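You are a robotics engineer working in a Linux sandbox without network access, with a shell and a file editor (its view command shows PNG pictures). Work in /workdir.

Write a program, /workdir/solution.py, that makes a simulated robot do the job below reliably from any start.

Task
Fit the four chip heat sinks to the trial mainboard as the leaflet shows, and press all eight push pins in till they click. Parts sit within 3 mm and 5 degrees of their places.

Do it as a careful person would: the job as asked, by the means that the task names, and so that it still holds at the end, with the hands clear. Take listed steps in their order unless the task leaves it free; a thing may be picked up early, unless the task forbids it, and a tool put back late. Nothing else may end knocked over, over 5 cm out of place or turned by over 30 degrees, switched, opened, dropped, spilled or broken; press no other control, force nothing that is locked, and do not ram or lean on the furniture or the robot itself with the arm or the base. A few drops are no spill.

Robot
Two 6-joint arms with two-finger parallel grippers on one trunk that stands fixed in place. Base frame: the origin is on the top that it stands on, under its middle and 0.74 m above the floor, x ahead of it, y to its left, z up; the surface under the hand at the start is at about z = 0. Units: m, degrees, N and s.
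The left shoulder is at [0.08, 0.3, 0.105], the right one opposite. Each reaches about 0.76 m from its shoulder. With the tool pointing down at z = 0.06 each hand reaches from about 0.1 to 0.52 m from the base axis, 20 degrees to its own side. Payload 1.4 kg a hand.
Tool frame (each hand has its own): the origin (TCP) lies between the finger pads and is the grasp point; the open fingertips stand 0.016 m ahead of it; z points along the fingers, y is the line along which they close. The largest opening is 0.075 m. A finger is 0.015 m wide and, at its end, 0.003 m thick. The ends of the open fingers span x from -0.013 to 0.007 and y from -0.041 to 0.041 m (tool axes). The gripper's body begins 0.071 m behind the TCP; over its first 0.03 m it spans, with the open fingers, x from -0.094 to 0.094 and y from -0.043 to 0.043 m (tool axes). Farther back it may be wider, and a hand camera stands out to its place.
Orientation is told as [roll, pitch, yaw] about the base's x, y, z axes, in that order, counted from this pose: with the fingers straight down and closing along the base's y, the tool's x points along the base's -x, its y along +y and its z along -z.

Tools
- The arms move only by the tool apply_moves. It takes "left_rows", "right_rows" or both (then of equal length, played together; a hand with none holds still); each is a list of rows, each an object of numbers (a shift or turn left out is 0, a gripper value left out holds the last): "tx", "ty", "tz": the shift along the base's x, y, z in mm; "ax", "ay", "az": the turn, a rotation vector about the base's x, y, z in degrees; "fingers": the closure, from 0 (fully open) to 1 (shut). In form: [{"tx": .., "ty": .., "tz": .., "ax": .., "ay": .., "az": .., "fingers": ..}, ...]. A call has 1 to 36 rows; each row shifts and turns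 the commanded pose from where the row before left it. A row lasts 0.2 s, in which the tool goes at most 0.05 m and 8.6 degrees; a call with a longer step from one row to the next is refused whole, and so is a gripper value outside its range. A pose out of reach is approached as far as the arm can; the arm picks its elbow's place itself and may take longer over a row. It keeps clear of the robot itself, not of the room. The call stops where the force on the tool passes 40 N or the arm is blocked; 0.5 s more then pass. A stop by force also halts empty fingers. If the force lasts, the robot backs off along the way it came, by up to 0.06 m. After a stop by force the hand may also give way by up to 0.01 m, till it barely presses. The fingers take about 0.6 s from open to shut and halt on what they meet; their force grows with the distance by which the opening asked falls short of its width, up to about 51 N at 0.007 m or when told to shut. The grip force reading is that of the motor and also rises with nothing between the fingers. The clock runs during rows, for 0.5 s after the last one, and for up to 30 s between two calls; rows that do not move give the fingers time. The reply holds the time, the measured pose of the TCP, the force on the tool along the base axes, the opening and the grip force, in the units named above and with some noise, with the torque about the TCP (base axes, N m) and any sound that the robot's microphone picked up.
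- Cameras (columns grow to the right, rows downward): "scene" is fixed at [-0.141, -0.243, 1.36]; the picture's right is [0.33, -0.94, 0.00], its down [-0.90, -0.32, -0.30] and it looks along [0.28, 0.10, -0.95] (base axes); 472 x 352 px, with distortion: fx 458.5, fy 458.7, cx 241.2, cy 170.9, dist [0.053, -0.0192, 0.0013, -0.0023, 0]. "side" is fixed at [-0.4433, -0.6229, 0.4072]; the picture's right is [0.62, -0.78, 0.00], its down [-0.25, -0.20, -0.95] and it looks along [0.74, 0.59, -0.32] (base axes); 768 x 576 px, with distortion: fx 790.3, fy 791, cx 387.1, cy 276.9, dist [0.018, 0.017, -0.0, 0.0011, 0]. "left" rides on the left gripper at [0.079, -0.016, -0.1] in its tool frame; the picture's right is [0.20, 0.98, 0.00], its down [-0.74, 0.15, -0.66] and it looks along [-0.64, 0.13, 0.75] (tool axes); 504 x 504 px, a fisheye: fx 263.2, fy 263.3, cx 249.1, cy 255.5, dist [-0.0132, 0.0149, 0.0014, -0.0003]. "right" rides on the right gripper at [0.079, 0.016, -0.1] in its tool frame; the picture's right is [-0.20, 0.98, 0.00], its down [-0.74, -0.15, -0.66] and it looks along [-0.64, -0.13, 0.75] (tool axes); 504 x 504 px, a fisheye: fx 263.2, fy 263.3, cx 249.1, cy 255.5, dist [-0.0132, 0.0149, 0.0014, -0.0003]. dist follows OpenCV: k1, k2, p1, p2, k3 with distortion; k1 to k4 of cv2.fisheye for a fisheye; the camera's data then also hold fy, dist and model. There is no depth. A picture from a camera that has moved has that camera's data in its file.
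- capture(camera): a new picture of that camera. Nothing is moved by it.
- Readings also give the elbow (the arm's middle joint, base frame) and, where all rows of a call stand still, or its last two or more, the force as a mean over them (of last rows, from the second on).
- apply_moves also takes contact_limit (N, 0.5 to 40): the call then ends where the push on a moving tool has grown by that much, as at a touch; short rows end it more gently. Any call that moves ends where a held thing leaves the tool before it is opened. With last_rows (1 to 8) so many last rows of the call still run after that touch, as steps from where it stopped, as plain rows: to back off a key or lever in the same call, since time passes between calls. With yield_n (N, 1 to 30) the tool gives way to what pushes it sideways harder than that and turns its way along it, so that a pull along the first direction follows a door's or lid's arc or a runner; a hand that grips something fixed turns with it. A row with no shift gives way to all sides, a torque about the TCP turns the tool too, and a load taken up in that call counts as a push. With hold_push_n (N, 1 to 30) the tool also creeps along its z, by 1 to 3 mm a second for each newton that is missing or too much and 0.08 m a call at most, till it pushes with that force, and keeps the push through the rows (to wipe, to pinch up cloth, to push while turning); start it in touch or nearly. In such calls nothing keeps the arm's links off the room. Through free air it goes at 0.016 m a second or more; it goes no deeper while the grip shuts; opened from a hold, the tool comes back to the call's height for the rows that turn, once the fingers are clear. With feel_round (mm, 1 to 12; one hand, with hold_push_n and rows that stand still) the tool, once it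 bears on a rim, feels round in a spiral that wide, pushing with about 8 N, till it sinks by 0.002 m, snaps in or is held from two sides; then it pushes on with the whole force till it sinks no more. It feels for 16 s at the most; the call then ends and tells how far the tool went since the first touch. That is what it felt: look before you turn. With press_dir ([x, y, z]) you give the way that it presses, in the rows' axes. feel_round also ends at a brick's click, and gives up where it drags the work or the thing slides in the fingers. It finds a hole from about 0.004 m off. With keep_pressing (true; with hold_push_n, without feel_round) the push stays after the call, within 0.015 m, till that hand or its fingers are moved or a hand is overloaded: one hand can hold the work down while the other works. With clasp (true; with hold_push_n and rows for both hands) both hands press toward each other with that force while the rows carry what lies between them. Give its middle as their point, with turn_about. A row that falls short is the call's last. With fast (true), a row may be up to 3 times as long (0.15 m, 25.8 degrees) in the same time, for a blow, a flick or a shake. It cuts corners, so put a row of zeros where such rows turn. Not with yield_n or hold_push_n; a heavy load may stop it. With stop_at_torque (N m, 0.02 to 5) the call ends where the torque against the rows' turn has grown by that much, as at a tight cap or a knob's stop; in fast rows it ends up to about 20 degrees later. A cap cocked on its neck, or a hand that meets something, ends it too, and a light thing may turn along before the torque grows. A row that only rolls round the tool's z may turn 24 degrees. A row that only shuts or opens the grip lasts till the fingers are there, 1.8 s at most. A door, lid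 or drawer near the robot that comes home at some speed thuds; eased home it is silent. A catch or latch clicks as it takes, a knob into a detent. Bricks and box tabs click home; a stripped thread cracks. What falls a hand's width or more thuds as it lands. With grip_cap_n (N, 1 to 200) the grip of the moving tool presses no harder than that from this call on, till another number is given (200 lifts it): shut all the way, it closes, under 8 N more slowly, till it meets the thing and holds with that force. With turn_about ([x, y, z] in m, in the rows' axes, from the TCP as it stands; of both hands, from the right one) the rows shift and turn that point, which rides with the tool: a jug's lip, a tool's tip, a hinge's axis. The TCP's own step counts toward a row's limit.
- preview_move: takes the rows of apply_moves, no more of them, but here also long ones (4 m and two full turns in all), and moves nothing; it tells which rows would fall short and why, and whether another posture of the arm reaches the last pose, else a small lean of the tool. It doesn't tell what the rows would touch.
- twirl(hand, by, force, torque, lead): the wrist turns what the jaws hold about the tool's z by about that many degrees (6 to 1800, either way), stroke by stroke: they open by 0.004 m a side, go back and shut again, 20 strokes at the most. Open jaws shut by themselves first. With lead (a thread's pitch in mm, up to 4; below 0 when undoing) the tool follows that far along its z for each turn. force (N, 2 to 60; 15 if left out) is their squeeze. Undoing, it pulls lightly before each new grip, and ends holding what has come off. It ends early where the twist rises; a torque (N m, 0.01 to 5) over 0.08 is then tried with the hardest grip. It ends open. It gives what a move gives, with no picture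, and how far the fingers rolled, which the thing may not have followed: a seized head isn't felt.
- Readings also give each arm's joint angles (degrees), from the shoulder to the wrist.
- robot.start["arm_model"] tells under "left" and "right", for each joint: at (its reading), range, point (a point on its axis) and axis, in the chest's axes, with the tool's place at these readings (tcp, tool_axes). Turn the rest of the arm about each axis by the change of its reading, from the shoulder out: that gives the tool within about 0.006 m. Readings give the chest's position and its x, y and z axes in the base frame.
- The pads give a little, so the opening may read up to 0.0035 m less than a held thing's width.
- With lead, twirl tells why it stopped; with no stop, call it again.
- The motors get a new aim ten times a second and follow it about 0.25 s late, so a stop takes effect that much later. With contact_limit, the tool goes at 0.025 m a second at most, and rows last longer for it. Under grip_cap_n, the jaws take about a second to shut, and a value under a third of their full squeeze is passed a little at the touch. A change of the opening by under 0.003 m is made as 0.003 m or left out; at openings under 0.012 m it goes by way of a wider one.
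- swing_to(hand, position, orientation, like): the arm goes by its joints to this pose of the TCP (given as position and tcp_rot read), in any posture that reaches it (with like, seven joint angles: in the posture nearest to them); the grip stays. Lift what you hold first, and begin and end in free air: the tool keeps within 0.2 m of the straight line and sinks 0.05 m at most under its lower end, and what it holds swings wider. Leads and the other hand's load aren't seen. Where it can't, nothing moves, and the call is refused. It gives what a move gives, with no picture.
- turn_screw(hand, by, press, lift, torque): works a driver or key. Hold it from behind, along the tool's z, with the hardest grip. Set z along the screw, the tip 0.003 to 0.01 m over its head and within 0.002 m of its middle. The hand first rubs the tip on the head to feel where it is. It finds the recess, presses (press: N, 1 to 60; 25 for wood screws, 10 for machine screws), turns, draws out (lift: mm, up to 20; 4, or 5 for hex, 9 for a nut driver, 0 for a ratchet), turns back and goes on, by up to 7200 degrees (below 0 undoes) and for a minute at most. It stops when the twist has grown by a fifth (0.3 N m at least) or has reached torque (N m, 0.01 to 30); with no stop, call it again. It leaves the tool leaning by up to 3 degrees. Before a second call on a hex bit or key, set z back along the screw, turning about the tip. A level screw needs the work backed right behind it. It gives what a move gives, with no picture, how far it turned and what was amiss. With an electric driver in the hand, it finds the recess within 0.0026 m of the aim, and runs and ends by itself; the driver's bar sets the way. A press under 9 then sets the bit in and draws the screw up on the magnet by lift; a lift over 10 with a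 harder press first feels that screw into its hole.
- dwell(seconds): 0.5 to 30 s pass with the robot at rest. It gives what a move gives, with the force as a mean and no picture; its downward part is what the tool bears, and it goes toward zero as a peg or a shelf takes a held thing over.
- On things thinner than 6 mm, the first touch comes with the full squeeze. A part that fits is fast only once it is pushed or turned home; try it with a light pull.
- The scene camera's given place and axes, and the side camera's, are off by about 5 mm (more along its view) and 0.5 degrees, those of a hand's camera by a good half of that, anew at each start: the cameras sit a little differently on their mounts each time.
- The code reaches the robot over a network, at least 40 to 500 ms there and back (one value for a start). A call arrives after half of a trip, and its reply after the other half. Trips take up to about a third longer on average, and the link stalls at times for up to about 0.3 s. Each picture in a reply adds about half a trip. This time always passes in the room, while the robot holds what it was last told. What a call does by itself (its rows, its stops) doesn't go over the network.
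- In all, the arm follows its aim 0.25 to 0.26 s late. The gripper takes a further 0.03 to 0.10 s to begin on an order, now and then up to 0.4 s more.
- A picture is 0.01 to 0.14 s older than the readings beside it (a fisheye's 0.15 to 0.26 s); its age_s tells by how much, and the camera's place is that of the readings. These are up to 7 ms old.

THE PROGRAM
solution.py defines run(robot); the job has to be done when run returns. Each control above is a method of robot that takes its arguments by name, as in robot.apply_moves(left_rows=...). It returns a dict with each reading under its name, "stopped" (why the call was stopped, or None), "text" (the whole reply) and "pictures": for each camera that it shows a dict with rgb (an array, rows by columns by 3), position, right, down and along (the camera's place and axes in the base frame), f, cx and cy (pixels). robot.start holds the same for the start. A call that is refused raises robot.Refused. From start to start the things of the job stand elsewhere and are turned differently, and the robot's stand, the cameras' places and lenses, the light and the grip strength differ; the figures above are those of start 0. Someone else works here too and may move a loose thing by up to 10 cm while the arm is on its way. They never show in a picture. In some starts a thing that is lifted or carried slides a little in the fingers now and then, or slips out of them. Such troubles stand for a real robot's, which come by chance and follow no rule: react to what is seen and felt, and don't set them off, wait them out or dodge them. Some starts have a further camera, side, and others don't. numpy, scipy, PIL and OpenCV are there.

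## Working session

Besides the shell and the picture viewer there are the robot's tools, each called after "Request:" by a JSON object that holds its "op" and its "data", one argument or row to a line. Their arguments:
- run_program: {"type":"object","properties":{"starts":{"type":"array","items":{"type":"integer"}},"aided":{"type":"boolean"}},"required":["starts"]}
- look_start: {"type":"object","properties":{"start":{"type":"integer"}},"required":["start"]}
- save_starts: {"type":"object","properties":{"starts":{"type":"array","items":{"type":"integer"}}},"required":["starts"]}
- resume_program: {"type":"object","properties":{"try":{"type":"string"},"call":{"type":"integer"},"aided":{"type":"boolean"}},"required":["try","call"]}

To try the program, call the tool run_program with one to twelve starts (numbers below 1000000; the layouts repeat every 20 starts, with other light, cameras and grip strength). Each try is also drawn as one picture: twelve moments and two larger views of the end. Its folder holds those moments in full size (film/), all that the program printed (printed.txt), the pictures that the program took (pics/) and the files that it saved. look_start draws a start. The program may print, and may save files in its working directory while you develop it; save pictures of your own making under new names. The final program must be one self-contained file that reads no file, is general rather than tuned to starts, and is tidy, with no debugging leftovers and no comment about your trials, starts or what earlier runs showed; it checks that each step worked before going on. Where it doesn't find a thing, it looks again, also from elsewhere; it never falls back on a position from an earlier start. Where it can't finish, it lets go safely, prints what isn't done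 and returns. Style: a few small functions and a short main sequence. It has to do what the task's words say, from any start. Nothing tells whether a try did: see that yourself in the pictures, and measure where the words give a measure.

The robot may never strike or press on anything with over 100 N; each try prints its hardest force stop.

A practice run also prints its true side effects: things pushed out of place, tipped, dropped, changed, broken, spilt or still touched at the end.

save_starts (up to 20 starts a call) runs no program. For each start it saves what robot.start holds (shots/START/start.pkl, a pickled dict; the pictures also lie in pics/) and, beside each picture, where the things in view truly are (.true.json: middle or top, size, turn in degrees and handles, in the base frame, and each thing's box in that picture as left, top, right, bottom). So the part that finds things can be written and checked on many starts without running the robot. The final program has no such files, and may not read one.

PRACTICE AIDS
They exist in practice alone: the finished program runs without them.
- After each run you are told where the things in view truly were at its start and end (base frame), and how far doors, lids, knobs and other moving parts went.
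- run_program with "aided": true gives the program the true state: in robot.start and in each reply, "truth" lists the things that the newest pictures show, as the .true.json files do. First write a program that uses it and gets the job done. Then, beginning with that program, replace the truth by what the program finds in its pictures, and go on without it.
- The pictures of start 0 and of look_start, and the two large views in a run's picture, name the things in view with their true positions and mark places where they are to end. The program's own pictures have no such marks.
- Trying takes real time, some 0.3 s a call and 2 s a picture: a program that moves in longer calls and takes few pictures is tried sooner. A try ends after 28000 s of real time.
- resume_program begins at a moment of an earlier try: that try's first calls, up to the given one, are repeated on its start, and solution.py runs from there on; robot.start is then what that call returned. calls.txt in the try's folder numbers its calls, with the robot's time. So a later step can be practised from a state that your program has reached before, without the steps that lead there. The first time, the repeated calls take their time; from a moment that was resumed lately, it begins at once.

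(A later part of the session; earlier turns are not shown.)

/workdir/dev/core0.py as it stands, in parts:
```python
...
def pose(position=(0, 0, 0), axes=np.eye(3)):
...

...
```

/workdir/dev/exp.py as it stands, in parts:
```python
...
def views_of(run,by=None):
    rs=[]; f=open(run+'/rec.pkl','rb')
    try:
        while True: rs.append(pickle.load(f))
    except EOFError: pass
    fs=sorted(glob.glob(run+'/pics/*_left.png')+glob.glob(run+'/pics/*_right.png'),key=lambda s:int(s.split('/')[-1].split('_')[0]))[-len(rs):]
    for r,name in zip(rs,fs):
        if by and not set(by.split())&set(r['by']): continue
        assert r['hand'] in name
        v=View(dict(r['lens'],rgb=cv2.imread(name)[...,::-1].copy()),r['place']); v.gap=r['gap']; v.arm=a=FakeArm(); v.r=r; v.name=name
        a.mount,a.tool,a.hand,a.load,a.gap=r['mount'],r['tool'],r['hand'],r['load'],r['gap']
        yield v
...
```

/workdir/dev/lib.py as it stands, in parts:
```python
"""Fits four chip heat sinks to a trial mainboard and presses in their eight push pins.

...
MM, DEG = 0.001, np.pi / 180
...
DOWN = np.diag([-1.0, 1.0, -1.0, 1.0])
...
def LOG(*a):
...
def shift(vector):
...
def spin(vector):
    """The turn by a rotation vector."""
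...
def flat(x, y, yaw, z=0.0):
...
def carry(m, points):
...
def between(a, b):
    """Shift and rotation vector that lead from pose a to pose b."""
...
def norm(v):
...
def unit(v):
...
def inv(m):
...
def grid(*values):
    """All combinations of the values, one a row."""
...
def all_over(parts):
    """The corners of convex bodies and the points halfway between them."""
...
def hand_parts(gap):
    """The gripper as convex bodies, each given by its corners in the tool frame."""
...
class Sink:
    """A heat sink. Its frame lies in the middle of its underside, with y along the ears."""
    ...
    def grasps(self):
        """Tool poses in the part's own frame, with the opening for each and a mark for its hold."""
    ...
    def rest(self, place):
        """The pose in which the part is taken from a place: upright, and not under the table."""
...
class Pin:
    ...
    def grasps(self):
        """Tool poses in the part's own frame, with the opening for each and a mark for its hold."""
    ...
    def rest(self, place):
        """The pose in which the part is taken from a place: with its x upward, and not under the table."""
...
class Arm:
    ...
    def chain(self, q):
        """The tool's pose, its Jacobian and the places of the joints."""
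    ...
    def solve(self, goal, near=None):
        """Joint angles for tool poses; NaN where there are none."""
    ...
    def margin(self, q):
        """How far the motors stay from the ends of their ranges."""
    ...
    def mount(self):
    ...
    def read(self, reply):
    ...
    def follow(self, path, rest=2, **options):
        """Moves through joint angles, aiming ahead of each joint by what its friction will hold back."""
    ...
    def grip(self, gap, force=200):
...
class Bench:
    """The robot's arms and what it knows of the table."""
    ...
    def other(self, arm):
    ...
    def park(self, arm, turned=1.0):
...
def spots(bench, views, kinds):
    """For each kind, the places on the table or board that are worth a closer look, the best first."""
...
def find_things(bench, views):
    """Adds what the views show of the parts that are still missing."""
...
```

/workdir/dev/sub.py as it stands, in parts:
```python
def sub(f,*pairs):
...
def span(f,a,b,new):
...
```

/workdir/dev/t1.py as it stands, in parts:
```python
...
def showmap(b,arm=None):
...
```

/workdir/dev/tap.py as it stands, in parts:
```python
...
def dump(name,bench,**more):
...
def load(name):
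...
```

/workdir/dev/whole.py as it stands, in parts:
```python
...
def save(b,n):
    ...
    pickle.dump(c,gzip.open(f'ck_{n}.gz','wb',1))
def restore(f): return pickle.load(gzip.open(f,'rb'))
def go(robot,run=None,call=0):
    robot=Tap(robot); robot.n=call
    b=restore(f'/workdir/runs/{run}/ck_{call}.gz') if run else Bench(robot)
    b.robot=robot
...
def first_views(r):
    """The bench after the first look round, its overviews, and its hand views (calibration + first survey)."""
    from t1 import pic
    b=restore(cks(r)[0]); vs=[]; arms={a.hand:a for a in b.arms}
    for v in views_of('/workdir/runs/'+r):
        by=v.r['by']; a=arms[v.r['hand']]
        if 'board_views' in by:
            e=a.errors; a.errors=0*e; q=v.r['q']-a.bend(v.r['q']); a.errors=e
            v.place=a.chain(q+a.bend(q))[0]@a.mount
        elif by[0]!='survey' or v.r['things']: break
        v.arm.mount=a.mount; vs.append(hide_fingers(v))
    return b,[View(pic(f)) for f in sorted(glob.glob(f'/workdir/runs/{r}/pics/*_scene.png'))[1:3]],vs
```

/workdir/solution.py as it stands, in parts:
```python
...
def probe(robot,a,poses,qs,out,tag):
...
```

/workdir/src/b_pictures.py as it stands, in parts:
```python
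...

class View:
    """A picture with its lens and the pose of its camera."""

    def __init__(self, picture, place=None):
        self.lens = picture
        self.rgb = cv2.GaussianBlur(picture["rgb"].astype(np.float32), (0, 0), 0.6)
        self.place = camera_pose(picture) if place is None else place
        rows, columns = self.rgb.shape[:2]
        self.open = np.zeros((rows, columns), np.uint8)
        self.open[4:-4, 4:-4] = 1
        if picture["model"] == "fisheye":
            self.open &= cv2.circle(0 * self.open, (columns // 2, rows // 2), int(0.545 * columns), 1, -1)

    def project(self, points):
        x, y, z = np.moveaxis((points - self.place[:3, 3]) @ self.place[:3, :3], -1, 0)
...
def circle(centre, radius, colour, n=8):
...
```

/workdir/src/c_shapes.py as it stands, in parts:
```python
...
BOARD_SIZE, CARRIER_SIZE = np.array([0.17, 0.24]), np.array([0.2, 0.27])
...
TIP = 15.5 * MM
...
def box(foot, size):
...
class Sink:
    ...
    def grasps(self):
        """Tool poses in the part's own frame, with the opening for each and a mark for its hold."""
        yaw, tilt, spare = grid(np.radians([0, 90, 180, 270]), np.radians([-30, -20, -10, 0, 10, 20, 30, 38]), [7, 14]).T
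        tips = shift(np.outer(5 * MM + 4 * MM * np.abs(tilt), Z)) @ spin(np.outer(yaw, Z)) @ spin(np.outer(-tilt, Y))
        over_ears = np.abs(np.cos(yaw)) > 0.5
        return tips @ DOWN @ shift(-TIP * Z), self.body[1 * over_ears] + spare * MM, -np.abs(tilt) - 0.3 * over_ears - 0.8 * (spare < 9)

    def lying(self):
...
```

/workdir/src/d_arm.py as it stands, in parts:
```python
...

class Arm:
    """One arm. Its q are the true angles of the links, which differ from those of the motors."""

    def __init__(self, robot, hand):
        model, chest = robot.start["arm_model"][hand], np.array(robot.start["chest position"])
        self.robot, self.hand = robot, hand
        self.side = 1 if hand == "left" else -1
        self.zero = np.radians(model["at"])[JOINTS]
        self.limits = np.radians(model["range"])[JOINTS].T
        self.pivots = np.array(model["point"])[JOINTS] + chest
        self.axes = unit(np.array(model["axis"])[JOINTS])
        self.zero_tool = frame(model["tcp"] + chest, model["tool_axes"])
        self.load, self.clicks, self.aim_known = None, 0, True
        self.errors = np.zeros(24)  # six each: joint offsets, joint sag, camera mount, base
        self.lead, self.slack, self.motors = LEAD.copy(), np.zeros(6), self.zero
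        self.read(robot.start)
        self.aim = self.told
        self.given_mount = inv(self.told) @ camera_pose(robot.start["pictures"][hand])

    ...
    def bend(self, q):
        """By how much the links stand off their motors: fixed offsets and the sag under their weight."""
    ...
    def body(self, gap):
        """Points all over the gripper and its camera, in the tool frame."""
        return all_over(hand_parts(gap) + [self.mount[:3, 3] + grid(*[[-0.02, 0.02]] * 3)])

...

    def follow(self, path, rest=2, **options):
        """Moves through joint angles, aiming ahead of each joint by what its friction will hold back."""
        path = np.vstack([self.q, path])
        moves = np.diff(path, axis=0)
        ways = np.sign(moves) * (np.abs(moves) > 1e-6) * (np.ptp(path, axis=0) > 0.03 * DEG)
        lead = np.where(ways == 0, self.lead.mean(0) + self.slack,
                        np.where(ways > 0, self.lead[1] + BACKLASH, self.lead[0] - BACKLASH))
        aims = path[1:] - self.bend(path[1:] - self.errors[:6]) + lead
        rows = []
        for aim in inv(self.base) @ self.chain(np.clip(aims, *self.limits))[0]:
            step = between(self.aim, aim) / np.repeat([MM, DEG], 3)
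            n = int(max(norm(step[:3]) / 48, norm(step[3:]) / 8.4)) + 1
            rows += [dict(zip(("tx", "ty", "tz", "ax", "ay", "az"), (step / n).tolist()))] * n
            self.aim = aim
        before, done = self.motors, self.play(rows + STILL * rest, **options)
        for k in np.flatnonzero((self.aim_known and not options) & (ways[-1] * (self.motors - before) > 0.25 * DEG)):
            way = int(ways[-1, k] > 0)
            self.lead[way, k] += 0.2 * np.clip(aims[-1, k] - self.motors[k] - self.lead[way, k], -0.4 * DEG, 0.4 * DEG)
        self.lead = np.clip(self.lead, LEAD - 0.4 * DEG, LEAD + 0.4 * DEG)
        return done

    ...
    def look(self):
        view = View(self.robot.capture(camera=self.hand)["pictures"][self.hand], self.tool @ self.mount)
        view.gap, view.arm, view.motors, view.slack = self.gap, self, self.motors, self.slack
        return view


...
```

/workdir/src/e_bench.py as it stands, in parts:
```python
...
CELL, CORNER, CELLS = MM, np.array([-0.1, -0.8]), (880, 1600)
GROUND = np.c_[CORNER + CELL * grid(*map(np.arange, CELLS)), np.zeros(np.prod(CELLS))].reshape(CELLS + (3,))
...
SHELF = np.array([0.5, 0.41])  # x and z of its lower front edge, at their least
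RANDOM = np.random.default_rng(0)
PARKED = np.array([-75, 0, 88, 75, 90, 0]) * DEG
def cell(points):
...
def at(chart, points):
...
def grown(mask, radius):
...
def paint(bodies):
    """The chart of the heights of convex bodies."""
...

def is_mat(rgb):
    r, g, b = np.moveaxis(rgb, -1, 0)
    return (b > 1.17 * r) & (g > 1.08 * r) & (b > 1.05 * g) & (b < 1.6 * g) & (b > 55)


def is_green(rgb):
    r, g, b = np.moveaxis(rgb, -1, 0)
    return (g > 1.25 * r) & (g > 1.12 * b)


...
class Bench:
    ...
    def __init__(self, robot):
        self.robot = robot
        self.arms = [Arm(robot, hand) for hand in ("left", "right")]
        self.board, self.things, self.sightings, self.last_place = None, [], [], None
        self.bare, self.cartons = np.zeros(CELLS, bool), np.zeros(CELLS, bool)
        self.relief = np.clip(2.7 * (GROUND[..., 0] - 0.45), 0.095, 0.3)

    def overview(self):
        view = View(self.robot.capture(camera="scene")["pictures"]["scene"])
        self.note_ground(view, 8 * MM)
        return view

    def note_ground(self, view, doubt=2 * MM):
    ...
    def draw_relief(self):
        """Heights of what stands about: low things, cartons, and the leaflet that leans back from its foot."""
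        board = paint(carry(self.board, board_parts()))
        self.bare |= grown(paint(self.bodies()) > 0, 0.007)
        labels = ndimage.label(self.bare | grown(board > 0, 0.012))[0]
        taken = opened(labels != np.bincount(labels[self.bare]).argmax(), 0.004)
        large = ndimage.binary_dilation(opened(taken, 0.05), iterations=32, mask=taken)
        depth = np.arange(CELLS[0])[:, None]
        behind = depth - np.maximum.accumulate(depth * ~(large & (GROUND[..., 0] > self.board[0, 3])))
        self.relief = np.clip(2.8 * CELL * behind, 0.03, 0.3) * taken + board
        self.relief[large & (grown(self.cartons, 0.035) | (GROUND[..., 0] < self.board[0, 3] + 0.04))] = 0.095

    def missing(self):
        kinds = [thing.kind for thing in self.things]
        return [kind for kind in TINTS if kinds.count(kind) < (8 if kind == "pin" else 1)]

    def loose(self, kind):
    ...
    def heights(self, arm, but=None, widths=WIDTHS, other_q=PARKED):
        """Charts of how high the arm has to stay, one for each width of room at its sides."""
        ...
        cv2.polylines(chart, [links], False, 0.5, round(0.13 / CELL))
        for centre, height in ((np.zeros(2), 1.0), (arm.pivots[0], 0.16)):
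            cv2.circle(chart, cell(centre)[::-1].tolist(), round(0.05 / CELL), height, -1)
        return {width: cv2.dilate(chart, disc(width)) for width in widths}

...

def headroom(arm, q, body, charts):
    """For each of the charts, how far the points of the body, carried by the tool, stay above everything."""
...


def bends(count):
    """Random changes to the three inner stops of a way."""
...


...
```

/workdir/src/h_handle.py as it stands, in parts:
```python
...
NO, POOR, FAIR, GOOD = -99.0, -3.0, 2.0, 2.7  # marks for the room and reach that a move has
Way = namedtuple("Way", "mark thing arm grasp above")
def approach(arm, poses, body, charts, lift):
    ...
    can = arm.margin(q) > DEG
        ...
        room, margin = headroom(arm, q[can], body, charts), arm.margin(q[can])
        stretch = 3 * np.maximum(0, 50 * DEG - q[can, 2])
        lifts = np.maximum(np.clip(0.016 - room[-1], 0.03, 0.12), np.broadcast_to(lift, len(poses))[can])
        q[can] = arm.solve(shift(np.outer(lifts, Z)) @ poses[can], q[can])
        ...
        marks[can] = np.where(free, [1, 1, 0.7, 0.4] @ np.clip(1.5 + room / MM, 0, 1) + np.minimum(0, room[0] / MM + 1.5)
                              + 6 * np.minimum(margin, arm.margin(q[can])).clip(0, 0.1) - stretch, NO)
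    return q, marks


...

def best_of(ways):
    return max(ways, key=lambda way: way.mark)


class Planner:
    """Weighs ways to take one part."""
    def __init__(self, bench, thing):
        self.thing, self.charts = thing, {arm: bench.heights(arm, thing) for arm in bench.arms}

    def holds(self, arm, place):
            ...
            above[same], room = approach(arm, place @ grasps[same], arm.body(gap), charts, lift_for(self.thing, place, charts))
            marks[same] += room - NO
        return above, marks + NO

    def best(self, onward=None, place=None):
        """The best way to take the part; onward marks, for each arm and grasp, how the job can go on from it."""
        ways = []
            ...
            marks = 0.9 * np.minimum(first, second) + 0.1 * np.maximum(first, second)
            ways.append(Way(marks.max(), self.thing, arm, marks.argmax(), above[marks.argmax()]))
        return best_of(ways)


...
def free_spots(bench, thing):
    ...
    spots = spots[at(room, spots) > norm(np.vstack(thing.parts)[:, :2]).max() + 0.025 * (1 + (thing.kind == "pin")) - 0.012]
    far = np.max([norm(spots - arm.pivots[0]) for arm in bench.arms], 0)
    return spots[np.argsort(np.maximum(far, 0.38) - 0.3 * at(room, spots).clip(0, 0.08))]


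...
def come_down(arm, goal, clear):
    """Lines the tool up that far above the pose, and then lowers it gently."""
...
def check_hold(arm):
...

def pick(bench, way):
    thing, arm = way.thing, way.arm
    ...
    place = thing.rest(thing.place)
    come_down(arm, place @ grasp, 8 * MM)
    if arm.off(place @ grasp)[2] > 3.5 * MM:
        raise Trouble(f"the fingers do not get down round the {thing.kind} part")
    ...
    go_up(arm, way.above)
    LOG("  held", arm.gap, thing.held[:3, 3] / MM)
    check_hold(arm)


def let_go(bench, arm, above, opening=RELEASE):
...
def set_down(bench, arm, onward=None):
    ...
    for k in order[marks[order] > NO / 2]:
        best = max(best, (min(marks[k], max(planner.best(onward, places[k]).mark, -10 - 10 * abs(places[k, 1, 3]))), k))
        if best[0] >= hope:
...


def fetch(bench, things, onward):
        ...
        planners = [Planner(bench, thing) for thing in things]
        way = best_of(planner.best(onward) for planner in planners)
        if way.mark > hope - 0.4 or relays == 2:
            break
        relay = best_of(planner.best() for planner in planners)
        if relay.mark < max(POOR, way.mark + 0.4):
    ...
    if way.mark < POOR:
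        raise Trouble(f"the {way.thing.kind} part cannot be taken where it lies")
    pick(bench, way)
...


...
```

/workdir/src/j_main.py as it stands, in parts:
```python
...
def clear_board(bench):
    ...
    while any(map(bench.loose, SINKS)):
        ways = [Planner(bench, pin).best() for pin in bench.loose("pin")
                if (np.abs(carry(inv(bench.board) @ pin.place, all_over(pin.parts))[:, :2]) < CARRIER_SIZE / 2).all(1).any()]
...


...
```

```bash
cd /workdir && cat > dev/t15.py <<'E'
from whole import *; import re, collections
(L,R),out=pickle.load(open('/workdir/runs/044_start25/probe.pkl','rb'))
def seg(p,a,b):
    d=b-a; t=np.clip(((p-a)*d).sum(-1)/((d*d).sum(-1)+1e-12),0,1); return norm(p-a-t[...,None]*d)
rows=[]
for tag,path,s,gap in out:
    a=L if tag=='own' else R
    k=int(re.findall(r'\d+',s)[0])-1 if s else 36
    for i,lab in ((k-1,0),(k,1)):
        if 0<=i<36:
            tool,_,piv=a.chain(path[i]); pv=piv if tag=='own' else L.chain(L.motors)[2]
            body=all_over(hand_parts(gap)+[a.mount[:3,3]+grid(*[[-0.012,0.012]]*3)]); pts=carry(tool,body)
            d=norm(np.maximum(np.abs(pts-pv[0]*[1,1,0])-[0.037,0.1,0.0],0))
            f=[seg(pts,pv[0]*[1,1,0],pv[0]).min(),seg(pts,pv[1],pv[1]).min(),seg(pts,pv[1],pv[2]).min(),seg(pts,0*Z,0.08*Z).min(),seg(pts,0*Z,0.3*Z).min(),d.min()]
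            rows.append((tag=='own',lab,*np.array(f)/MM,*(path[i]/DEG),*tool[:3,3]/MM))
rows=np.array(rows); np.save('/workdir/dev/probe.npy',rows)
for own in (1,0):
    r=rows[rows[:,0]==own]; free=r[r[:,1]==0]; hit=r[r[:,1]==1]
    print(len(free),len(hit),'free min',free[:,2:8].min(0),'p2',np.percentile(free[:,2:8],2,axis=0),'p10',np.percentile(free[:,2:8],10,axis=0))
    lim=np.array([48,50,48,55,45,8]); ex=(hit[:,2:8]-lim); o=np.argsort(-ex.min(1))
    print(np.percentile(ex.min(1),[50,75,90,100]),np.bincount(ex.argmin(1),minlength=6),'free kept',((free[:,2:8]-lim).min(1)>0).mean()); print(hit[o[:30:3],2:].round())
E
cd dev; python t15.py
```

```text
700 341 free min [36.87 29.   28.58 11.57  5.48  5.98] p2 [56.5  39.21 33.87 53.8  36.03 14.34] p10 [ 71.41  45.4   40.95 118.82 106.82  27.58]
[-6.48 -0.7  14.6  41.08] [  0 181 114   3  14  29] free kept 0.6271428571428571
[[ 106.   94.   94.  112.  107.   49.   69.   -0.  127.   75.   78.  -58.  109.  172.   51.]
 [  99.   84.   84.  405.  404.   57. -100.   -3.  128.   81.   68.  -85.   61.  432.   59.]
 [ 107.   95.   94.  411.  411.   37.  -98.    0.  130.   82.   68.  -99.   63.  426.   46.]
 [  97.   76.   76.  113.  113.   34.  116.  -28.  156.   48.  110.  -88.   86.  129.   20.]
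 [ 100.  103.   99.  101.   99.   33.   68.   18.  123.   78.   84.  -45.  120.  186.   33.]
 [ 100.   71.   71.  392.  391.   45. -108.  -21.  138.   66.   81.   40.   74.  435.   62.]
 [  95.   92.   84.  397.  391.   27.  -80.    6.  129.   77.   74.  -51.   92.  408.   46.]
 [  96.   68.   68.   93.   79.   41.   99.  -34.  144.   59.   92.  -46.   77.  156.   57.]
 [  86.   67.   67.  382.  377.   43. -102.  -30.  152.   59.   61.   57.  149.  421.   55.]
 [  91.   66.   66.  389.  387.   33.  -64.  -36.  147.   62.   93.  -79.   71.  443.   49.]]
400 270 free min [34.96 36.91 30.24 49.33 20.06  6.05] p2 [48.6  45.08 37.36 76.99 55.77 12.5 ] p10 [ 57.67  55.27  47.   101.57  85.1   20.94]
[10.7  20.98 28.19 49.28] [65 28 90  8  7 72] free kept 0.8625
[[ 97. 109. 107. 156. 133.  57.  78.  46.  55.  70.  85.  58. 107. 179.  67.]
 [ 92. 100.  98. 147. 124.  54.  79.  48.  51.  72.  83.  53.  94. 178.  65.]
 [105. 119. 119. 155. 154.  46.  73.  46.  61.  70.  68.  71.  97. 166.  59.]
 [103. 111. 110.  90.  90.  46.  98.  39.  73.  64. 112. -95.  99. 164.  62.]
 [100. 110. 110.  89.  89.  42.  97.  45.  67.  72. 120. -97. 121. 160.  58.]
 [ 94. 109. 102.  89.  79.  55.  80.  27.  89.  31.  85.  32. 108. 181.  61.]
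 [ 95. 122. 122. 140. 120.  40.  74.  25. 101.  21.  75.  77. 107. 181.  50.]
 [ 93. 122. 122. 143. 139.  39.  74.  29.  97.  28.  71.  90. 102. 182.  46.]
 [ 96. 124. 124. 124. 106.  37.  80.  25. 100.  26.  88.  82.  99. 176.  38.]
 [ 83. 111. 111. 187. 170.  36.  69.  53.  56.  62.  57.  58. 121. 200.  47.]]
```

```bash
cd /workdir && cat > dev/t15.py <<'E'
from whole import *; import re, collections
(L,R),out=pickle.load(open('/workdir/runs/044_start25/probe.pkl','rb'))
def seg(p,a,b):
    d=b-a; t=np.clip(((p-a)*d).sum(-1)/((d*d).sum(-1)+1e-12),0,1); return norm(p-a-t[...,None]*d)
S=[]
for tag,path,s,gap in out:
    a=L if tag=='own' else R
    k=int(re.findall(r'\d+',s)[0])-1 if s else 36
    for i,lab in [(k,1)]+[(k-j,0) for j in (1,)]:
        if 0<=i<36:
            tool,_,piv=a.chain(path[i]); pv=piv if tag=='own' else L.chain(L.motors)[2]
            S.append((tag,lab,'other' in s,tool,pv,gap,a.mount[:3,3],path[i]))
pickle.dump(S,open('S.pkl','wb'))
# chart of the lowest hand point seen free, round the left foot
low=np.full((17,15),999.)
for tag,lab,o,tool,pv,gap,m,q in S:
    if lab==0:
        p=carry(tool,all_over(hand_parts(gap)))/MM; i=np.rint((p[:,1]-300)/20+8).astype(int); j=np.rint((p[:,0]-60)/10+2).astype(int)
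        ok=(i>=0)&(i<17)&(j>=0)&(j<15); np.minimum.at(low,(i[ok],j[ok]),p[ok,2])
print('x',np.arange(15)*10-20)
for i in range(17): print((i-8)*20,low[i].astype(int))
E
cd dev; python t15.py
```

```text
x [-20 -10   0  10  20  30  40  50  60  70  80  90 100 110 120]
-160 [ -5  -8  -6  -8 -11  -8  -9 -12 -12  -3   2  -1  -2  -4 -11]
-140 [ 13  10   6  -3  -4 -13 -17 -12  -9  -8  -8 -13 -13 -12 -13]
-120 [ 10  10   4   3 -15 -19 -20  -6  -9 -10 -10 -14 -16 -15 -11]
-100 [ 56  56  11  12   7   6 -10 -13 -11  -5  -8 -12 -13 -14  -8]
-80 [ 68  72  62  63  14  12   7 -10 -10 -13 -18 -16 -12 -14  -9]
-60 [ 76  77  68  67  57   9  -2  -6 -15 -14 -17 -14  -4  -3  -1]
-40 [144  82  92  77  16  19  23   3   4   2  -5  -1  -3  -5  -4]
-20 [999 119 115 106  13  13  16  -3  -5   0  -9 -12 -15 -10  -3]
0 [999 260 999 999 216 244   8  -4  -8  -4 -16 -17 -14 -15  -9]
20 [299 305 999 198 164  82  49  -2   0   9 -11 -12 -18 -16 -13]
40 [181 142 138  33  19  14  13  18   7   5  -2  -4 -12 -11 -12]
60 [248 116  48  74  58  19  15  10   9   3   4  -2  -5  -2  -7]
80 [126  82  72  71  57   8   7   9  10   4   2   0   0   7   2]
100 [ 5 23 26 11  5  4  7  0 -3 -5 -6  2 -6 -7 -4]
120 [-1 -1  0 -6 -3  2  2  1 -4 -5 -5 -1 -7 -8 -8]
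140 [23 14  4 -2 -4  7  4  0 -3 -1  4 -3 -3 -4 -3]
160 [ 10  -3  -8 -10  -9   8   3   2  -4  -4   0   1   8   5   3]
```

```bash
cd /workdir && cat > solution.py <<'E'
import sys; sys.path.insert(0,'/workdir/dev')
from whole import *
import re
def rows_for(poses,last):
    out=[]
    for p in poses:
        s=between(last,p)/np.repeat([MM,DEG],3); last=p
        out.append(dict(zip(("tx","ty","tz","ax","ay","az"),s.tolist())))
    return out
def parts():
    for s in range(20):
        d=json.load(open(glob.glob(f'/workdir/shots/{s}/pics/*scene.true.json')[0])); d=d['things'] if isinstance(d,dict) else d
        for t in d:
            c=np.array(t['centre']); r=np.hypot(c[0]-0.06,abs(c[1])-0.3)
            if 'sink' in t['name'] and r<0.15:
                k={26:'black',18:'gold',24:'blue',16:'silver'}[round(t['size'][2]*1000)]
                yield s,r,Sink(k,flat(c[0],c[1],(t['yaw']-90)*DEG))
            if 'push pin' in t['name'] and r<0.127:
                for f in (0,180):
                    p=Pin(flat(c[0],c[1],(t['yaw']+f)*DEG,0.005)@spin(95*DEG*Y)@shift(-0.0115*Z)); yield s,r,p
def run(robot):
    b=Bench(robot); res={}
    for a in b.arms:
        b.park(b.other(a)); a.follow(np.linspace(a.q,np.radians([45*a.side*0+20,10,85,60,90,0]),30)[1:])
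        for n,(s,r,t) in enumerate(parts()):
            g,gap,mk=t.grasps(); sel=np.flatnonzero(gap==0.02)[::3] if t.kind=='pin' else np.arange(1,len(g),2)
            a.grip(0.02 if t.kind=='pin' else 0.055) if abs(a.gap-(0.02 if t.kind=='pin' else 0.055))>0.005 else 0
            poses=t.rest(t.place)@g[sel]; q=a.solve(poses); up=a.solve(shift(0.03*Z)@poses,np.nan_to_num(q))
            low=carry(poses,a.body(0.02))[...,2].min(1)
            ok=np.flatnonzero((np.minimum(a.margin(q),a.margin(up))>DEG)&(low>-0.004)); good=[]; 
            for k in ok:
                path=np.vstack([np.linspace(a.q,up[k],12)[1:],q[k]])
                rep=robot.preview_move(**{a.hand+'_rows':rows_for(a.chain(path)[0],a.aim)}).get(a.hand+' hand would fall short','')
                if not rep or '12' not in rep.split('(')[0]: good.append(str(sel[k])+('p' if rep else ''))
                elif 'no clear' not in rep: good.append(str(sel[k])+'?'); LOG('   ',rep) if not res else 0; res[0]=1
            if len(ok): LOG(s,t.kind,round(r*1e3),a.hand,len(ok),'->',len(good),*good[:14])
E
```

```text
(no output)
```

Request:
{"op": "run_program", "data": {
  "starts": [25],
  "aided": true
}}

```text
start 25: the program ran to its end; ended at 98 s after 480 calls; force stops 0; side effects: none; picture: runs/045_start25/film.png
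truly, at the start (base frame, m): chip heat sink middle [0.463, 0.314, 0.013], turned -93.0 degrees; chip heat sink middle [0.143, 0.298, 0.009], turned -86.0 degrees; chip heat sink middle [0.171, 0.19, 0.012], turned 5.0 degrees; chip heat sink middle [0.336, 0.291, 0.008], turned 175.0 degrees; push pin middle [0.192, 0.072, 0.004], turned -168.0 degrees; push pin middle [0.257, -0.114, 0.004], turned -158.0 degrees; push pin middle [0.491, -0.099, 0.004], turned -17.0 degrees; push pin middle [0.431, -0.159, 0.004], turned -86.0 degrees; push pin middle [0.46, 0.185, 0.011], turned 92.0 degrees; push pin middle [0.269, -0.178, 0.004], turned -64.0 degrees; push pin middle [0.138, -0.109, 0.004], turned 6.0 degrees; push pin middle [0.482, 0.012, 0.004], turned 98.0 degrees; carton middle [0.48, -0.405, 0.045], turned 0.0 degrees; trial mainboard leaflet middle [0.625, 0.194, 0.133], turned -91.0 degrees; carton middle [0.48, 0.625, 0.045], turned 0.0 degrees
truly, at the end (base frame, m): chip heat sink middle [0.463, 0.314, 0.013], turned -93.0 degrees; chip heat sink middle [0.143, 0.298, 0.009], turned -86.0 degrees; chip heat sink middle [0.171, 0.19, 0.012], turned 5.0 degrees; chip heat sink middle [0.336, 0.291, 0.008], turned 175.0 degrees; push pin middle [0.192, 0.072, 0.004], turned -168.0 degrees; push pin middle [0.257, -0.114, 0.004], turned -158.0 degrees; push pin middle [0.491, -0.099, 0.004], turned -17.0 degrees; push pin middle [0.431, -0.159, 0.004], turned -86.0 degrees; push pin middle [0.46, 0.185, 0.011], turned 92.0 degrees; push pin middle [0.269, -0.178, 0.004], turned -64.0 degrees; push pin middle [0.138, -0.109, 0.004], turned 6.0 degrees; push pin middle [0.482, 0.012, 0.004], turned 98.0 degrees; carton middle [0.48, -0.405, 0.045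], turned 0.0 degrees; carton middle [0.48, 0.625, 0.045], turned 0.0 degrees; trial mainboard leaflet middle [0.625, 0.194, 0.133], turned -91.0 degrees
```

```bash
cd /workdir && sort -s -n -k1,1 runs/045_start25/log.txt | cut -c1-330
```

```text
    row 12 (row 12: the arm would meet the robot's body; short by 0.021 m and 0.0 degrees; another posture of the arm reaches the last pose)
3 pin 86 left 1 -> 0
3 pin 125 left 15 -> 12 145 151 187 229 271 277 313 319 355 361 367 403
3 pin 125 left 13 -> 8 13 19 55 61 91 97 139 439
3 pin 116 left 2 -> 1 187
3 pin 116 left 1 -> 1 439
3 pin 86 right 18 -> 1 13
3 pin 86 right 17 -> 5 229 271 277 319 367
3 pin 125 right 20 -> 11 229 265 271 277 307 313 319 355 361 367 403
3 pin 125 right 22 -> 9 13 19 25 55 61 91 97 103 139
3 pin 116 right 24 -> 8 91 229 265 271 307 343 349 391
3 pin 116 right 25 -> 6 25 67 109 115 151 367
4 blue 144 left 23 -> 15 1 3 5 17 19 21 23 25 27 29 31 49 51 53
4 silver 106 left 24 -> 3 33 35 37
4 silver 106 right 3 -> 0
5 gold 83 left 20 -> 0
5 gold 83 right 1 -> 0
6 black 149 left 22 -> 16 1 3 5 17 19 21 23 25 27 29 31 49 51 53
6 silver 145 left 22 -> 17 17 19 21 23 25 27 29 31 33 35 37 49 51 53
6 silver 145 right 3 -> 3 59 61 63
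7 blue 117 left 22 -> 4 1 17 19 21
7 pin 103 left 2 -> 1 187
7 pin 103 left 1 -> 0
7 blue 117 right 2 -> 2 29 31
7 pin 103 right 24 -> 8 91 229 265 271 307 343 349 391
7 pin 103 right 25 -> 4 25 67 109 115
8 black 134 left 22 -> 10 1 3 5 7 9 11 13 15p 49 51
8 black 134 right 8 -> 4 13 27 29 31
9 pin 126 right 29 -> 25 13 19 25 61 67 103 109 115 145 151 229 265 271 277
9 pin 126 right 30 -> 24 13 19 25 55 61 67 91 97 103 139 145 187 229 265
15 gold 127 left 23 -> 15 1 3 5 7 9 11 13 15 17 19 21 37 39 41
```

```bash
cd /workdir && python - <<'E'
s=open('solution.py').read()
s=s[:s.index('def run')]+'''def run(robot):
    b=Bench(robot)
    for a in b.arms:
        b.park(b.other(a)); a.follow(np.linspace(a.q,np.radians([20,10,85,60,90,0]),30)[1:]); a.grip(0.054)
        for s,r,t in parts():
            if t.kind=='pin' or r>0.12: continue
            G=grid([0,90,180,270],[-50,-45,-38,38,45,50],[-10,0,10]); yaw,tilt,off=G.T; yaw,tilt=yaw*DEG,tilt*DEG
            g=shift(np.outer(5*MM+4*MM*np.abs(tilt),Z))@spin(np.outer(yaw,Z))@shift(np.outer(off*MM,X))@spin(np.outer(-tilt,Y))@DOWN@shift(-TIP*Z)
            poses=t.rest(t.place)@g; q=a.solve(poses); up=a.solve(shift(0.03*Z)@poses,np.nan_to_num(q))
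            low=carry(poses,a.body(0.02))[...,2].min(1)
            ok=np.flatnonzero((np.minimum(a.margin(q),a.margin(up))>DEG)); good=[]
            for k in ok:
                path=np.vstack([np.linspace(a.q,up[k],12)[1:],q[k]])
                rep=robot.preview_move(**{a.hand+'_rows':rows_for(a.chain(path)[0],a.aim)}).get(a.hand+' hand would fall short','')
                if not rep: good.append('%d/%d/%d(%.0f)'%(*G[k],low[k]/MM))
            if len(ok): LOG(s,t.kind,round(r*1e3),a.hand,len(ok),'->',len(good),*good)
'''
open('solution.py','w').write(s)
E
```

```text
(no output)
```

Request:
{"op": "resume_program", "data": {
  "try": "045_start25",
  "call": 0,
  "aided": true
}}

```text
refused: call: 1 to 480 in that try
```

```bash
cd /workdir && sort -s -n -k1,1 runs/046_start25/log.txt | cut -c1-430
```

```text
sort: cannot read: runs/046_start25/log.txt: No such file or directory
```

Request:
{"op": "run_program", "data": {
  "starts": [25],
  "aided": true
}}

```text
start 25: the program ran to its end; ended at 44 s after 155 calls; force stops 0; side effects: none; picture: runs/046_start25/film.png
truly, at the start (base frame, m): chip heat sink middle [0.463, 0.314, 0.013], turned -93.0 degrees; chip heat sink middle [0.143, 0.298, 0.009], turned -86.0 degrees; chip heat sink middle [0.171, 0.19, 0.012], turned 5.0 degrees; chip heat sink middle [0.336, 0.291, 0.008], turned 175.0 degrees; push pin middle [0.192, 0.072, 0.004], turned -168.0 degrees; push pin middle [0.257, -0.114, 0.004], turned -158.0 degrees; push pin middle [0.491, -0.099, 0.004], turned -17.0 degrees; push pin middle [0.431, -0.159, 0.004], turned -86.0 degrees; push pin middle [0.46, 0.185, 0.011], turned 92.0 degrees; push pin middle [0.269, -0.178, 0.004], turned -64.0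 degrees; push pin middle [0.138, -0.109, 0.004], turned 6.0 degrees; push pin middle [0.482, 0.012, 0.004], turned 98.0 degrees; carton middle [0.48, -0.405, 0.045], turned 0.0 degrees; trial mainboard leaflet middle [0.625, 0.194, 0.133], turned -91.0 degrees; carton middle [0.48, 0.625, 0.045], turned 0.0 degrees
truly, at the end (base frame, m): chip heat sink middle [0.463, 0.314, 0.013], turned -93.0 degrees; chip heat sink middle [0.143, 0.298, 0.009], turned -86.0 degrees; chip heat sink middle [0.171, 0.19, 0.012], turned 5.0 degrees; chip heat sink middle [0.336, 0.291, 0.008], turned 175.0 degrees; push pin middle [0.192, 0.072, 0.004], turned -168.0 degrees; push pin middle [0.257, -0.114, 0.004], turned -158.0 degrees; push pin middle [0.491, -0.099, 0.004], turned -17.0 degrees; push pin middle [0.431, -0.159, 0.004], turned -86.0 degrees; push pin middle [0.46, 0.185, 0.011], turned 92.0 degrees; push pin middle [0.269, -0.178, 0.004], turned -64.0 degrees; push pin middle [0.138, -0.109, 0.004], turned 6.0 degrees; push pin middle [0.482, 0.012, 0.004], turned 98.0 degrees; carton middle [0.48, -0.405, 0.045], turned 0.0 degrees; carton middle [0.48, 0.625, 0.045], turned 0.0 degrees; trial mainboard leaflet middle [0.625, 0.194, 0.133], turned -91.0 degrees
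```

```bash
cd /workdir && sort -s -n -k1,1 runs/046_start25/log.txt | cut -c1-430
```

```text
4 silver 106 left 44 -> 9 180/-50/-10(-17) 180/-50/0(-17) 180/-50/10(-17) 180/-45/-10(-8) 180/-45/0(-8) 180/-45/10(-8) 180/-38/-10(3) 180/-38/0(3) 180/-38/10(3)
4 silver 106 right 9 -> 0
5 gold 83 left 36 -> 8 180/-50/-10(-17) 180/-50/0(-17) 180/-50/10(-17) 180/-45/-10(-8) 180/-45/0(-8) 180/-45/10(-8) 180/-38/0(3) 180/-38/10(3)
5 gold 83 right 9 -> 0
7 blue 117 left 42 -> 18 0/-50/-10(-17) 0/-50/0(-17) 0/-50/10(-17) 0/-45/-10(-8) 0/-45/0(-8) 0/-45/10(-8) 0/-38/-10(3) 0/-38/0(3) 0/-38/10(3) 90/-50/-10(-17) 90/-50/0(-17) 90/-50/10(-17) 90/-45/-10(-8) 90/-45/0(-8) 90/-45/10(-8) 90/-38/-10(3) 90/-38/0(3) 90/-38/10(3)
7 blue 117 right 9 -> 3 90/38/0(4) 90/38/10(4) 90/45/10(4)
```

```bash
cd /workdir && cat > dev/t16.py <<'E'
from whole import *
S=pickle.load(open('S.pkl','rb'))
def seg(p,a,b):
    d=b-a; t=np.clip(((p-a)*d).sum(-1)/((d*d).sum(-1)+1e-12),0,1); return norm(p-a-t[...,None]*d)
for cube in (0.012,0.02):
  P=[carry(s[3],all_over(hand_parts(s[5])+[s[6]+grid(*[[-cube,cube]]*3)])) for s in S if s[0]=='own']; O=[s for s in S if s[0]=='own']; lab=np.array([s[1] for s in O])
  up=np.array([seg(p,s[4][1],s[4][2]).min() for p,s in zip(P,O)])
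  for z,h in ((0.03,0.07),(0.045,0.08),(0.06,0.08),(0.06,0.1)):
    pl=np.array([seg(p,np.array([0.06,0.3-h,z]),np.array([0.06,0.3+h,z])).min() for p in P])
    d=np.minimum(pl,up)/MM
    print(cube,z,h,'free pl',np.percentile(pl[lab==0],[0,2,10])/MM,'hit',np.percentile(d[lab==1],[10,50,90,97,100]),'free',np.percentile(d[lab==0],[0,2,10,25]))
print(len(P[0]))
E
cd dev; python t16.py
```

```text
0.012 0.03 0.07 free pl [12.15 37.5  45.53] hit [ 32.47  40.82  47.92  60.96 135.34] free [12.15 33.08 39.19 44.72]
0.012 0.045 0.08 free pl [ 4.56 27.88 35.9 ] hit [ 27.96  37.43  46.65  53.14 126.18] free [ 4.56 27.88 34.33 40.93]
0.012 0.06 0.08 free pl [ 2.92 18.74 33.01] hit [ 25.03  37.34  46.56  52.8  127.81] free [ 2.92 18.74 31.84 39.29]
0.012 0.06 0.1 free pl [ 1.66 11.79 22.76] hit [ 13.95  35.72  45.8   49.65 110.35] free [ 1.66 11.79 22.76 34.53]
0.02 0.03 0.07 free pl [11.77 36.51 45.43] hit [ 22.22  38.    45.79  60.96 127.07] free [11.77 23.67 30.61 40.82]
0.02 0.045 0.08 free pl [ 1.24 26.14 35.78] hit [ 21.9   33.59  43.75  51.76 126.18] free [ 1.24 21.65 29.11 36.09]
0.02 0.06 0.08 free pl [ 2.97 17.77 31.08] hit [ 19.51  32.63  43.53  49.51 127.07] free [ 2.97 17.07 25.97 34.01]
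0.02 0.06 0.1 free pl [ 1.66 11.14 22.02] hit [ 13.07  30.78  42.69  46.86 110.35] free [ 1.66 11.14 20.97 29.44]
391
```

```bash
cd /workdir && python - <<'E'
import sys; sys.path.insert(0,'dev')
from sub import *
sub('b_pictures.py',
('''class View:
    """A picture with its lens and the pose of its camera."""

    def __init__(self, picture, place=None):
        self.lens = picture
        self.rgb = cv2.GaussianBlur(picture["rgb"].astype(np.float32), (0, 0), 0.6)
''','''MAT = np.array([0.62, 0.84, 1.0])  # the colour of the table's mat in white light


def is_mat(rgb, least=1.27):
    r, g, b = np.moveaxis(rgb, -1, 0)
    return (b > least * r) & (g > 1.08 * r) & (b > 1.05 * g) & (b < 1.6 * g) & (b > 55)


def balanced(rgb, casts):
    """The picture without its camera's colour cast; casts gathers what the mat tells of it."""
    mat = rgb[is_mat(rgb, 1.17)]
    if mat.size > 0.1 * rgb.size:
        casts.append(np.percentile(mat / mat[:, 2:], 12, axis=0) / MAT)
    return rgb / np.median(casts or [1], axis=0).astype(np.float32)


class View:
    """A picture with its lens and the pose of its camera."""

    def __init__(self, picture, casts, place=None):
        self.lens = picture
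        self.rgb = balanced(cv2.GaussianBlur(picture["rgb"].astype(np.float32), (0, 0), 0.6), casts)
'''))
span('e_bench.py','def is_mat','def is_green','')
sub('e_bench.py',('["pictures"]["scene"])','["pictures"]["scene"], [])'),
('self.board, self.things, self.sightings, self.last_place = None, [], [], None','self.board, self.last_place, self.things, self.sightings, self.failed = None, None, [], [], []'),
('''        self.relief[large & (grown(self.cartons, 0.035) | (GROUND[..., 0] < self.board[0, 3] + 0.04))] = 0.095
''','''        self.relief[large & (grown(self.cartons, 0.035) | (GROUND[..., 0] < self.board[0, 3] + 0.04))] = 0.095
        for arm in self.arms:
            self.relief[paint([box(arm.pivots[0], 1.15 * PLATE)]) > 0] = 0
        self.relief = np.maximum(self.relief, paint([box(arm.pivots[0] * [1, 1, 0], PLATE) for arm in self.arms]))
'''),
('''        for centre, height in ((np.zeros(2), 1.0), (arm.pivots[0], 0.16)):
            cv2.circle(chart, cell(centre)[::-1].tolist(), round(0.05 / CELL), height, -1)
''','''        cv2.circle(chart, cell(0 * X)[::-1].tolist(), round(POLE / CELL), 1.0, -1)
'''),
('RANDOM = np','PLATE, POLE = np.array([0.078, 0.204, 0.005]), 0.05  # under each arm; the radius of the pole between the arms\nRANDOM = np'))
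span('e_bench.py','def headroom','def bends','''def distance_to(points, a, b):
    """How near the points come to the line from a to b."""
    points, line = points - a[..., None, :], (b - a)[..., None, :]
    along = np.clip((points * line).sum(-1) / (line * line).sum(-1), 0, 1)
    return norm(points - along[..., None] * line).min(-1)


def own_room(arm, points, pivots):
    """How near the points come to the middle of the arm's foot or of its upper arm."""
    foot = arm.pivots[0] * [1, 1, 0.5]
    return np.minimum(distance_to(points, foot - 0.07 * Y, foot + 0.07 * Y), distance_to(points, pivots[..., 1, :], pivots[..., 2, :]))


def headroom(arm, q, body, charts):
    """For each of the charts, how far the points of the body, carried by the tool, stay above everything."""
    tool, _, pivots = arm.chain(np.nan_to_num(q))
    points = np.concatenate([carry(tool, body), pivots[..., 4:5, :] + grid(*[[-0.03, 0.03]] * 3)], -2)
    cells, spare = tuple(np.moveaxis(cell(points), -1, 0)), np.r_[np.maximum(0, 0.3 * (TIP - body[:, 2])), np.ones(8)]
    rooms = [(points[..., 2] - chart[cells] - np.minimum(spare, width)).min(-1) for width, chart in charts.items()]
    rooms = np.minimum(rooms, (own_room(arm, points[..., :-8:2, :], pivots) - 0.008) / 2)
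    limits = np.minimum((SHELF - pivots[..., 3:5, ::2]).max(-1).min(-1) - 0.05, arm.margin(q) - DEG)
    return np.where(limits > 0, rooms, np.minimum(rooms, 0) + limits - 0.03)


''')
sub('d_arm.py',
('self.load, self.clicks, self.aim_known = None, 0, True','self.load, self.clicks, self.aim_known, self.casts = None, 0, True, []'),
('[self.hand], self.tool @ self.mount)','[self.hand], self.casts, self.tool @ self.mount)'),
('grid(*[[-0.02, 0.02]] * 3)','grid(*[[-0.016, 0.016]] * 3)'),
('''        aims = path[1:] - self.bend(path[1:] - self.errors[:6]) + lead
        rows = []
        for aim in inv(self.base) @ self.chain(np.clip(aims, *self.limits))[0]:
            step = between(self.aim, aim) / np.repeat([MM, DEG], 3)
            n = int(max(norm(step[:3]) / 48, norm(step[3:]) / 8.4)) + 1
            rows += [dict(zip(("tx", "ty", "tz", "ax", "ay", "az"), (step / n).tolist()))] * n
            self.aim = aim
''','''        aims, poses = self.aims_for(path[1:], lead)
        rows = []
        for step in between(poses[:-1], poses[1:]):
            n = int(max(norm(step[:3]) / (48 * MM), norm(step[3:]) / (8.4 * DEG))) + 1
            rows += [row_of(step / n)] * n
        self.aim = poses[-1]
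'''),
('''    def follow(self''','''    def aims_for(self, path, lead):
        """The motors' angles along a path, and the poses to command for them, beginning with the present one."""
        aims = path - self.bend(path - self.errors[:6]) + lead
        return aims, np.concatenate([[self.aim], inv(self.base) @ self.chain(np.clip(aims, *self.limits))[0]])

    def may_reach(self, above, goal):
        """Asks whether the robot, which keeps clear of itself, would go from that posture down to the pose."""
        q = self.solve(shift(4 * MM * unit(self.pivots[0] * [1, 1, -1] - goal[:3, 3])) @ goal, above)
        if np.isnan(q).any():
            return False
        poses = self.aims_for(np.vstack([np.linspace(self.q, above, 12)[1:], q]), self.lead.mean(0))[1]
        reply = self.robot.preview_move(**{self.hand + "_rows": list(map(row_of, between(poses[:-1], poses[1:])))})
        return "12" not in reply.get(self.hand + " hand would fall short", "").partition("(")[0]

    def follow(self'''),
('''class Arm:''','''def row_of(step):
    return dict(zip(("tx", "ty", "tz", "ax", "ay", "az"), (step / np.repeat([MM, DEG], 3)).tolist()))


class Arm:'''))
sub('c_shapes.py',
('''        yaw, tilt, spare = grid(np.radians([0, 90, 180, 270]), np.radians([-30, -20, -10, 0, 10, 20, 30, 38]), [7, 14]).T
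        tips = shift(np.outer(5 * MM + 4 * MM * np.abs(tilt), Z)) @ spin(np.outer(yaw, Z)) @ spin(np.outer(-tilt, Y))
        over_ears = np.abs(np.cos(yaw)) > 0.5
        return tips @ DOWN @ shift(-TIP * Z), self.body[1 * over_ears] + spare * MM, -np.abs(tilt) - 0.3 * over_ears - 0.8 * (spare < 9)
''','''        yaw, tilt, aside, spare = grid(np.radians([0, 90, 180, 270]), np.radians([-38, -30, -20, -10, 0, 10, 20, 30, 38]),
                                       [0, -8, 8], [7, 14]).T
        height = 5 + 4 * np.abs(tilt) + 3 * (tilt < -35 * DEG)
        tips = spin(np.outer(yaw, Z)) @ shift(np.c_[aside, 0 * yaw, height] * MM) @ spin(np.outer(-tilt, Y))
        over_ears = np.abs(np.cos(yaw)) > 0.5
        marks = -np.abs(tilt) - 0.3 * over_ears - 0.8 * (spare < 9) - 0.6 * (aside != 0)
        return tips @ DOWN @ shift(-TIP * Z), self.body[1 * over_ears] + spare * MM, marks
'''))
sub('h_handle.py',
('''        stretch = 3 * np.maximum(0, 50 * DEG - q[can, 2])
''','''        cramp = np.maximum(0, 0.055 - own_room(arm, carry(poses[can], body), arm.chain(q[can])[2]))
        strain = 3 * np.maximum(0, 50 * DEG - q[can, 2]) + 40 * cramp
'''),(' - stretch, NO)',' - strain, NO)'),
('''def best_of(ways):
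    return max(ways, key=lambda way: way.mark)
''','''def best_of(bench, ways):
    """The best of the ways that the robot allows."""
    for way in sorted(ways, key=lambda way: -way.mark):
        if way.mark < POOR:
            break
        bench.park(bench.other(way.arm))
        if way.arm.may_reach(way.above, way.thing.rest(way.thing.place) @ way.thing.grasps()[0][way.grasp]):
            return way
        LOG("  barred", way.grasp, way.mark)
    return Way(NO, *[None] * 4)
'''),
('self.thing, self.charts = thing, {arm','self.thing, self.failed, self.charts = thing, bench.failed, {arm'),
('''            marks[same] += room - NO
        return''','''            marks[same] += room - NO
        for failed in self.failed:
            marks -= 1.5 * (norm(between(place @ grasps, failed) / np.repeat([20 * MM, 25 * DEG], 3)) < 1)
        return'''),
('''    def best(self, onward=None, place=None):
        """The best way to take the part;''','''    def ways(self, onward=None, place=None):
        """The better ways to take the part;'''),
('''            ways.append(Way(marks.max(), self.thing, arm, marks.argmax(), above[marks.argmax()]))
        return best_of(ways)
''','''            ways += [Way(marks[k], self.thing, arm, k, above[k]) for k in np.argsort(-marks)[:60]]
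        return ways
'''),
('''    far = np.max([norm(spots - arm.pivots[0]) for arm in bench.arms], 0)
    return spots[np.argsort(np.maximum(far, 0.38) - 0.3 * at(room, spots).clip(0, 0.08))]
''','''    near, far = np.sort([norm(spots - arm.pivots[0]) for arm in bench.arms], 0)
    return spots[np.argsort(np.maximum(far, 0.38) - 0.3 * at(room, spots).clip(0, 0.08) + (near < 0.22))]
'''),
('''    come_down(arm, place @ grasp, 8 * MM)
''','''    bench.failed.append(place @ grasp)
    come_down(arm, place @ grasp, 8 * MM)
'''),
('''    LOG("  held", arm.gap, thing.held[:3, 3] / MM)
    check_hold(arm)
''','''    LOG("  held", arm.gap, thing.held[:3, 3] / MM)
    check_hold(arm)
    bench.failed.pop()
'''),
('max(planner.best(onward, places[k]).mark, -10','max(*(way.mark for way in planner.ways(onward, places[k])), -10'),
('way = best_of(planner.best(onward) for planner in planners)','way = best_of(bench, [way for planner in planners for way in planner.ways(onward)])'),
('relay = best_of(planner.best() for planner in planners)','relay = best_of(bench, [way for planner in planners for way in planner.ways()])'),
('f"the {way.thing.kind} part cannot','f"the {things[0].kind} part cannot'))
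span('j_main.py','        ways = [Planner','        pick(bench, way)','''        pins = [pin for pin in bench.loose("pin")
                if (np.abs(carry(inv(bench.board) @ pin.place, all_over(pin.parts))[:, :2]) < CARRIER_SIZE / 2).all(1).any()]
        way = best_of(bench, [way for pin in pins for way in Planner(bench, pin).ways()])
        if way.mark < POOR:
            return
''')
sub('dev/exp.py',("v=View(dict(r['lens'],rgb=cv2.imread(name)[...,::-1].copy()),r['place'])","v=View(dict(r['lens'],rgb=cv2.imread(name)[...,::-1].copy()),casts[r['hand']],r['place'])"),("    rs=[]; f=open","    casts={'left':[],'right':[]}; rs=[]; f=open"))
sub('dev/whole.py',("View(pic(f))","View(pic(f),[])"),("def restore(f): return pickle.load(gzip.open(f,'rb'))","def restore(f):\n    b=pickle.load(gzip.open(f,'rb')); b.__dict__.setdefault('failed',[])\n    for a in b.arms: a.__dict__.setdefault('casts',[])\n    return b"))
E
./build.sh; cat > dev/t17.py <<'E'
from whole import *; from t1 import showmap
ims=[]
lib.LOG=lambda *a: print(f'{a[1]}:{a[2]:.2f}',end=' ') if a[0]=='found' else 0
for r in sys.argv[1:]:
    b,ov,vs=first_views(r); b.bare[:]=False; b.cartons[:]=False; b.things=[]; print('\n',r,end=' ')
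    for v in ov: b.note_ground(v,8*MM)
    for v in vs: b.note_ground(v)
    b.draw_relief(); find_things(b,vs); print(b.missing(),end='')
    ims.append(cv2.resize(showmap(b)[180:],None,fx=0.4,fy=0.4,interpolation=cv2.INTER_AREA))
if len(ims)%2: ims.append(0*ims[0])
cv2.imwrite('/workdir/o.png',np.vstack([np.hstack(ims[k:k+2]) for k in range(0,len(ims),2)]))
E
cd dev; time python t17.py 042_start21 042_start23 042_start24 042_start25 042_start26 042_start27
```

```text
 042_start21 pin:0.91 pin:0.90 pin:0.89 pin:0.89 pin:0.88 pin:0.88 pin:0.80 pin:0.78 black:0.64 gold:0.67 blue:0.53 silver:0.48 []
 042_start23 pin:0.96 pin:0.95 pin:0.94 pin:0.92 pin:0.90 pin:0.87 pin:0.79 black:0.63 gold:0.63 blue:0.67 silver:0.47 ['pin']
 042_start24 pin:0.92 pin:0.91 pin:0.88 pin:0.85 pin:0.85 pin:0.84 pin:0.84 pin:0.78 black:0.75 gold:0.61 blue:0.58 ['silver']
 042_start25 pin:0.91 pin:0.91 pin:0.90 pin:0.86 pin:0.84 pin:0.82 pin:0.80 black:0.64 gold:0.74 blue:0.70 silver:0.46 ['pin']
 042_start26 pin:0.94 pin:0.92 pin:0.90 pin:0.88 pin:0.86 pin:0.84 pin:0.82 pin:0.59 black:0.45 gold:0.71 blue:0.48 silver:0.59 []
 042_start27 pin:0.92 pin:0.92 pin:0.90 pin:0.89 pin:0.84 pin:0.84 pin:0.74 pin:0.71 gold:0.75 blue:0.58 silver:0.52 ['black']
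real	2m18.574s
user	2m32.657s
sys	0m3.051s
```

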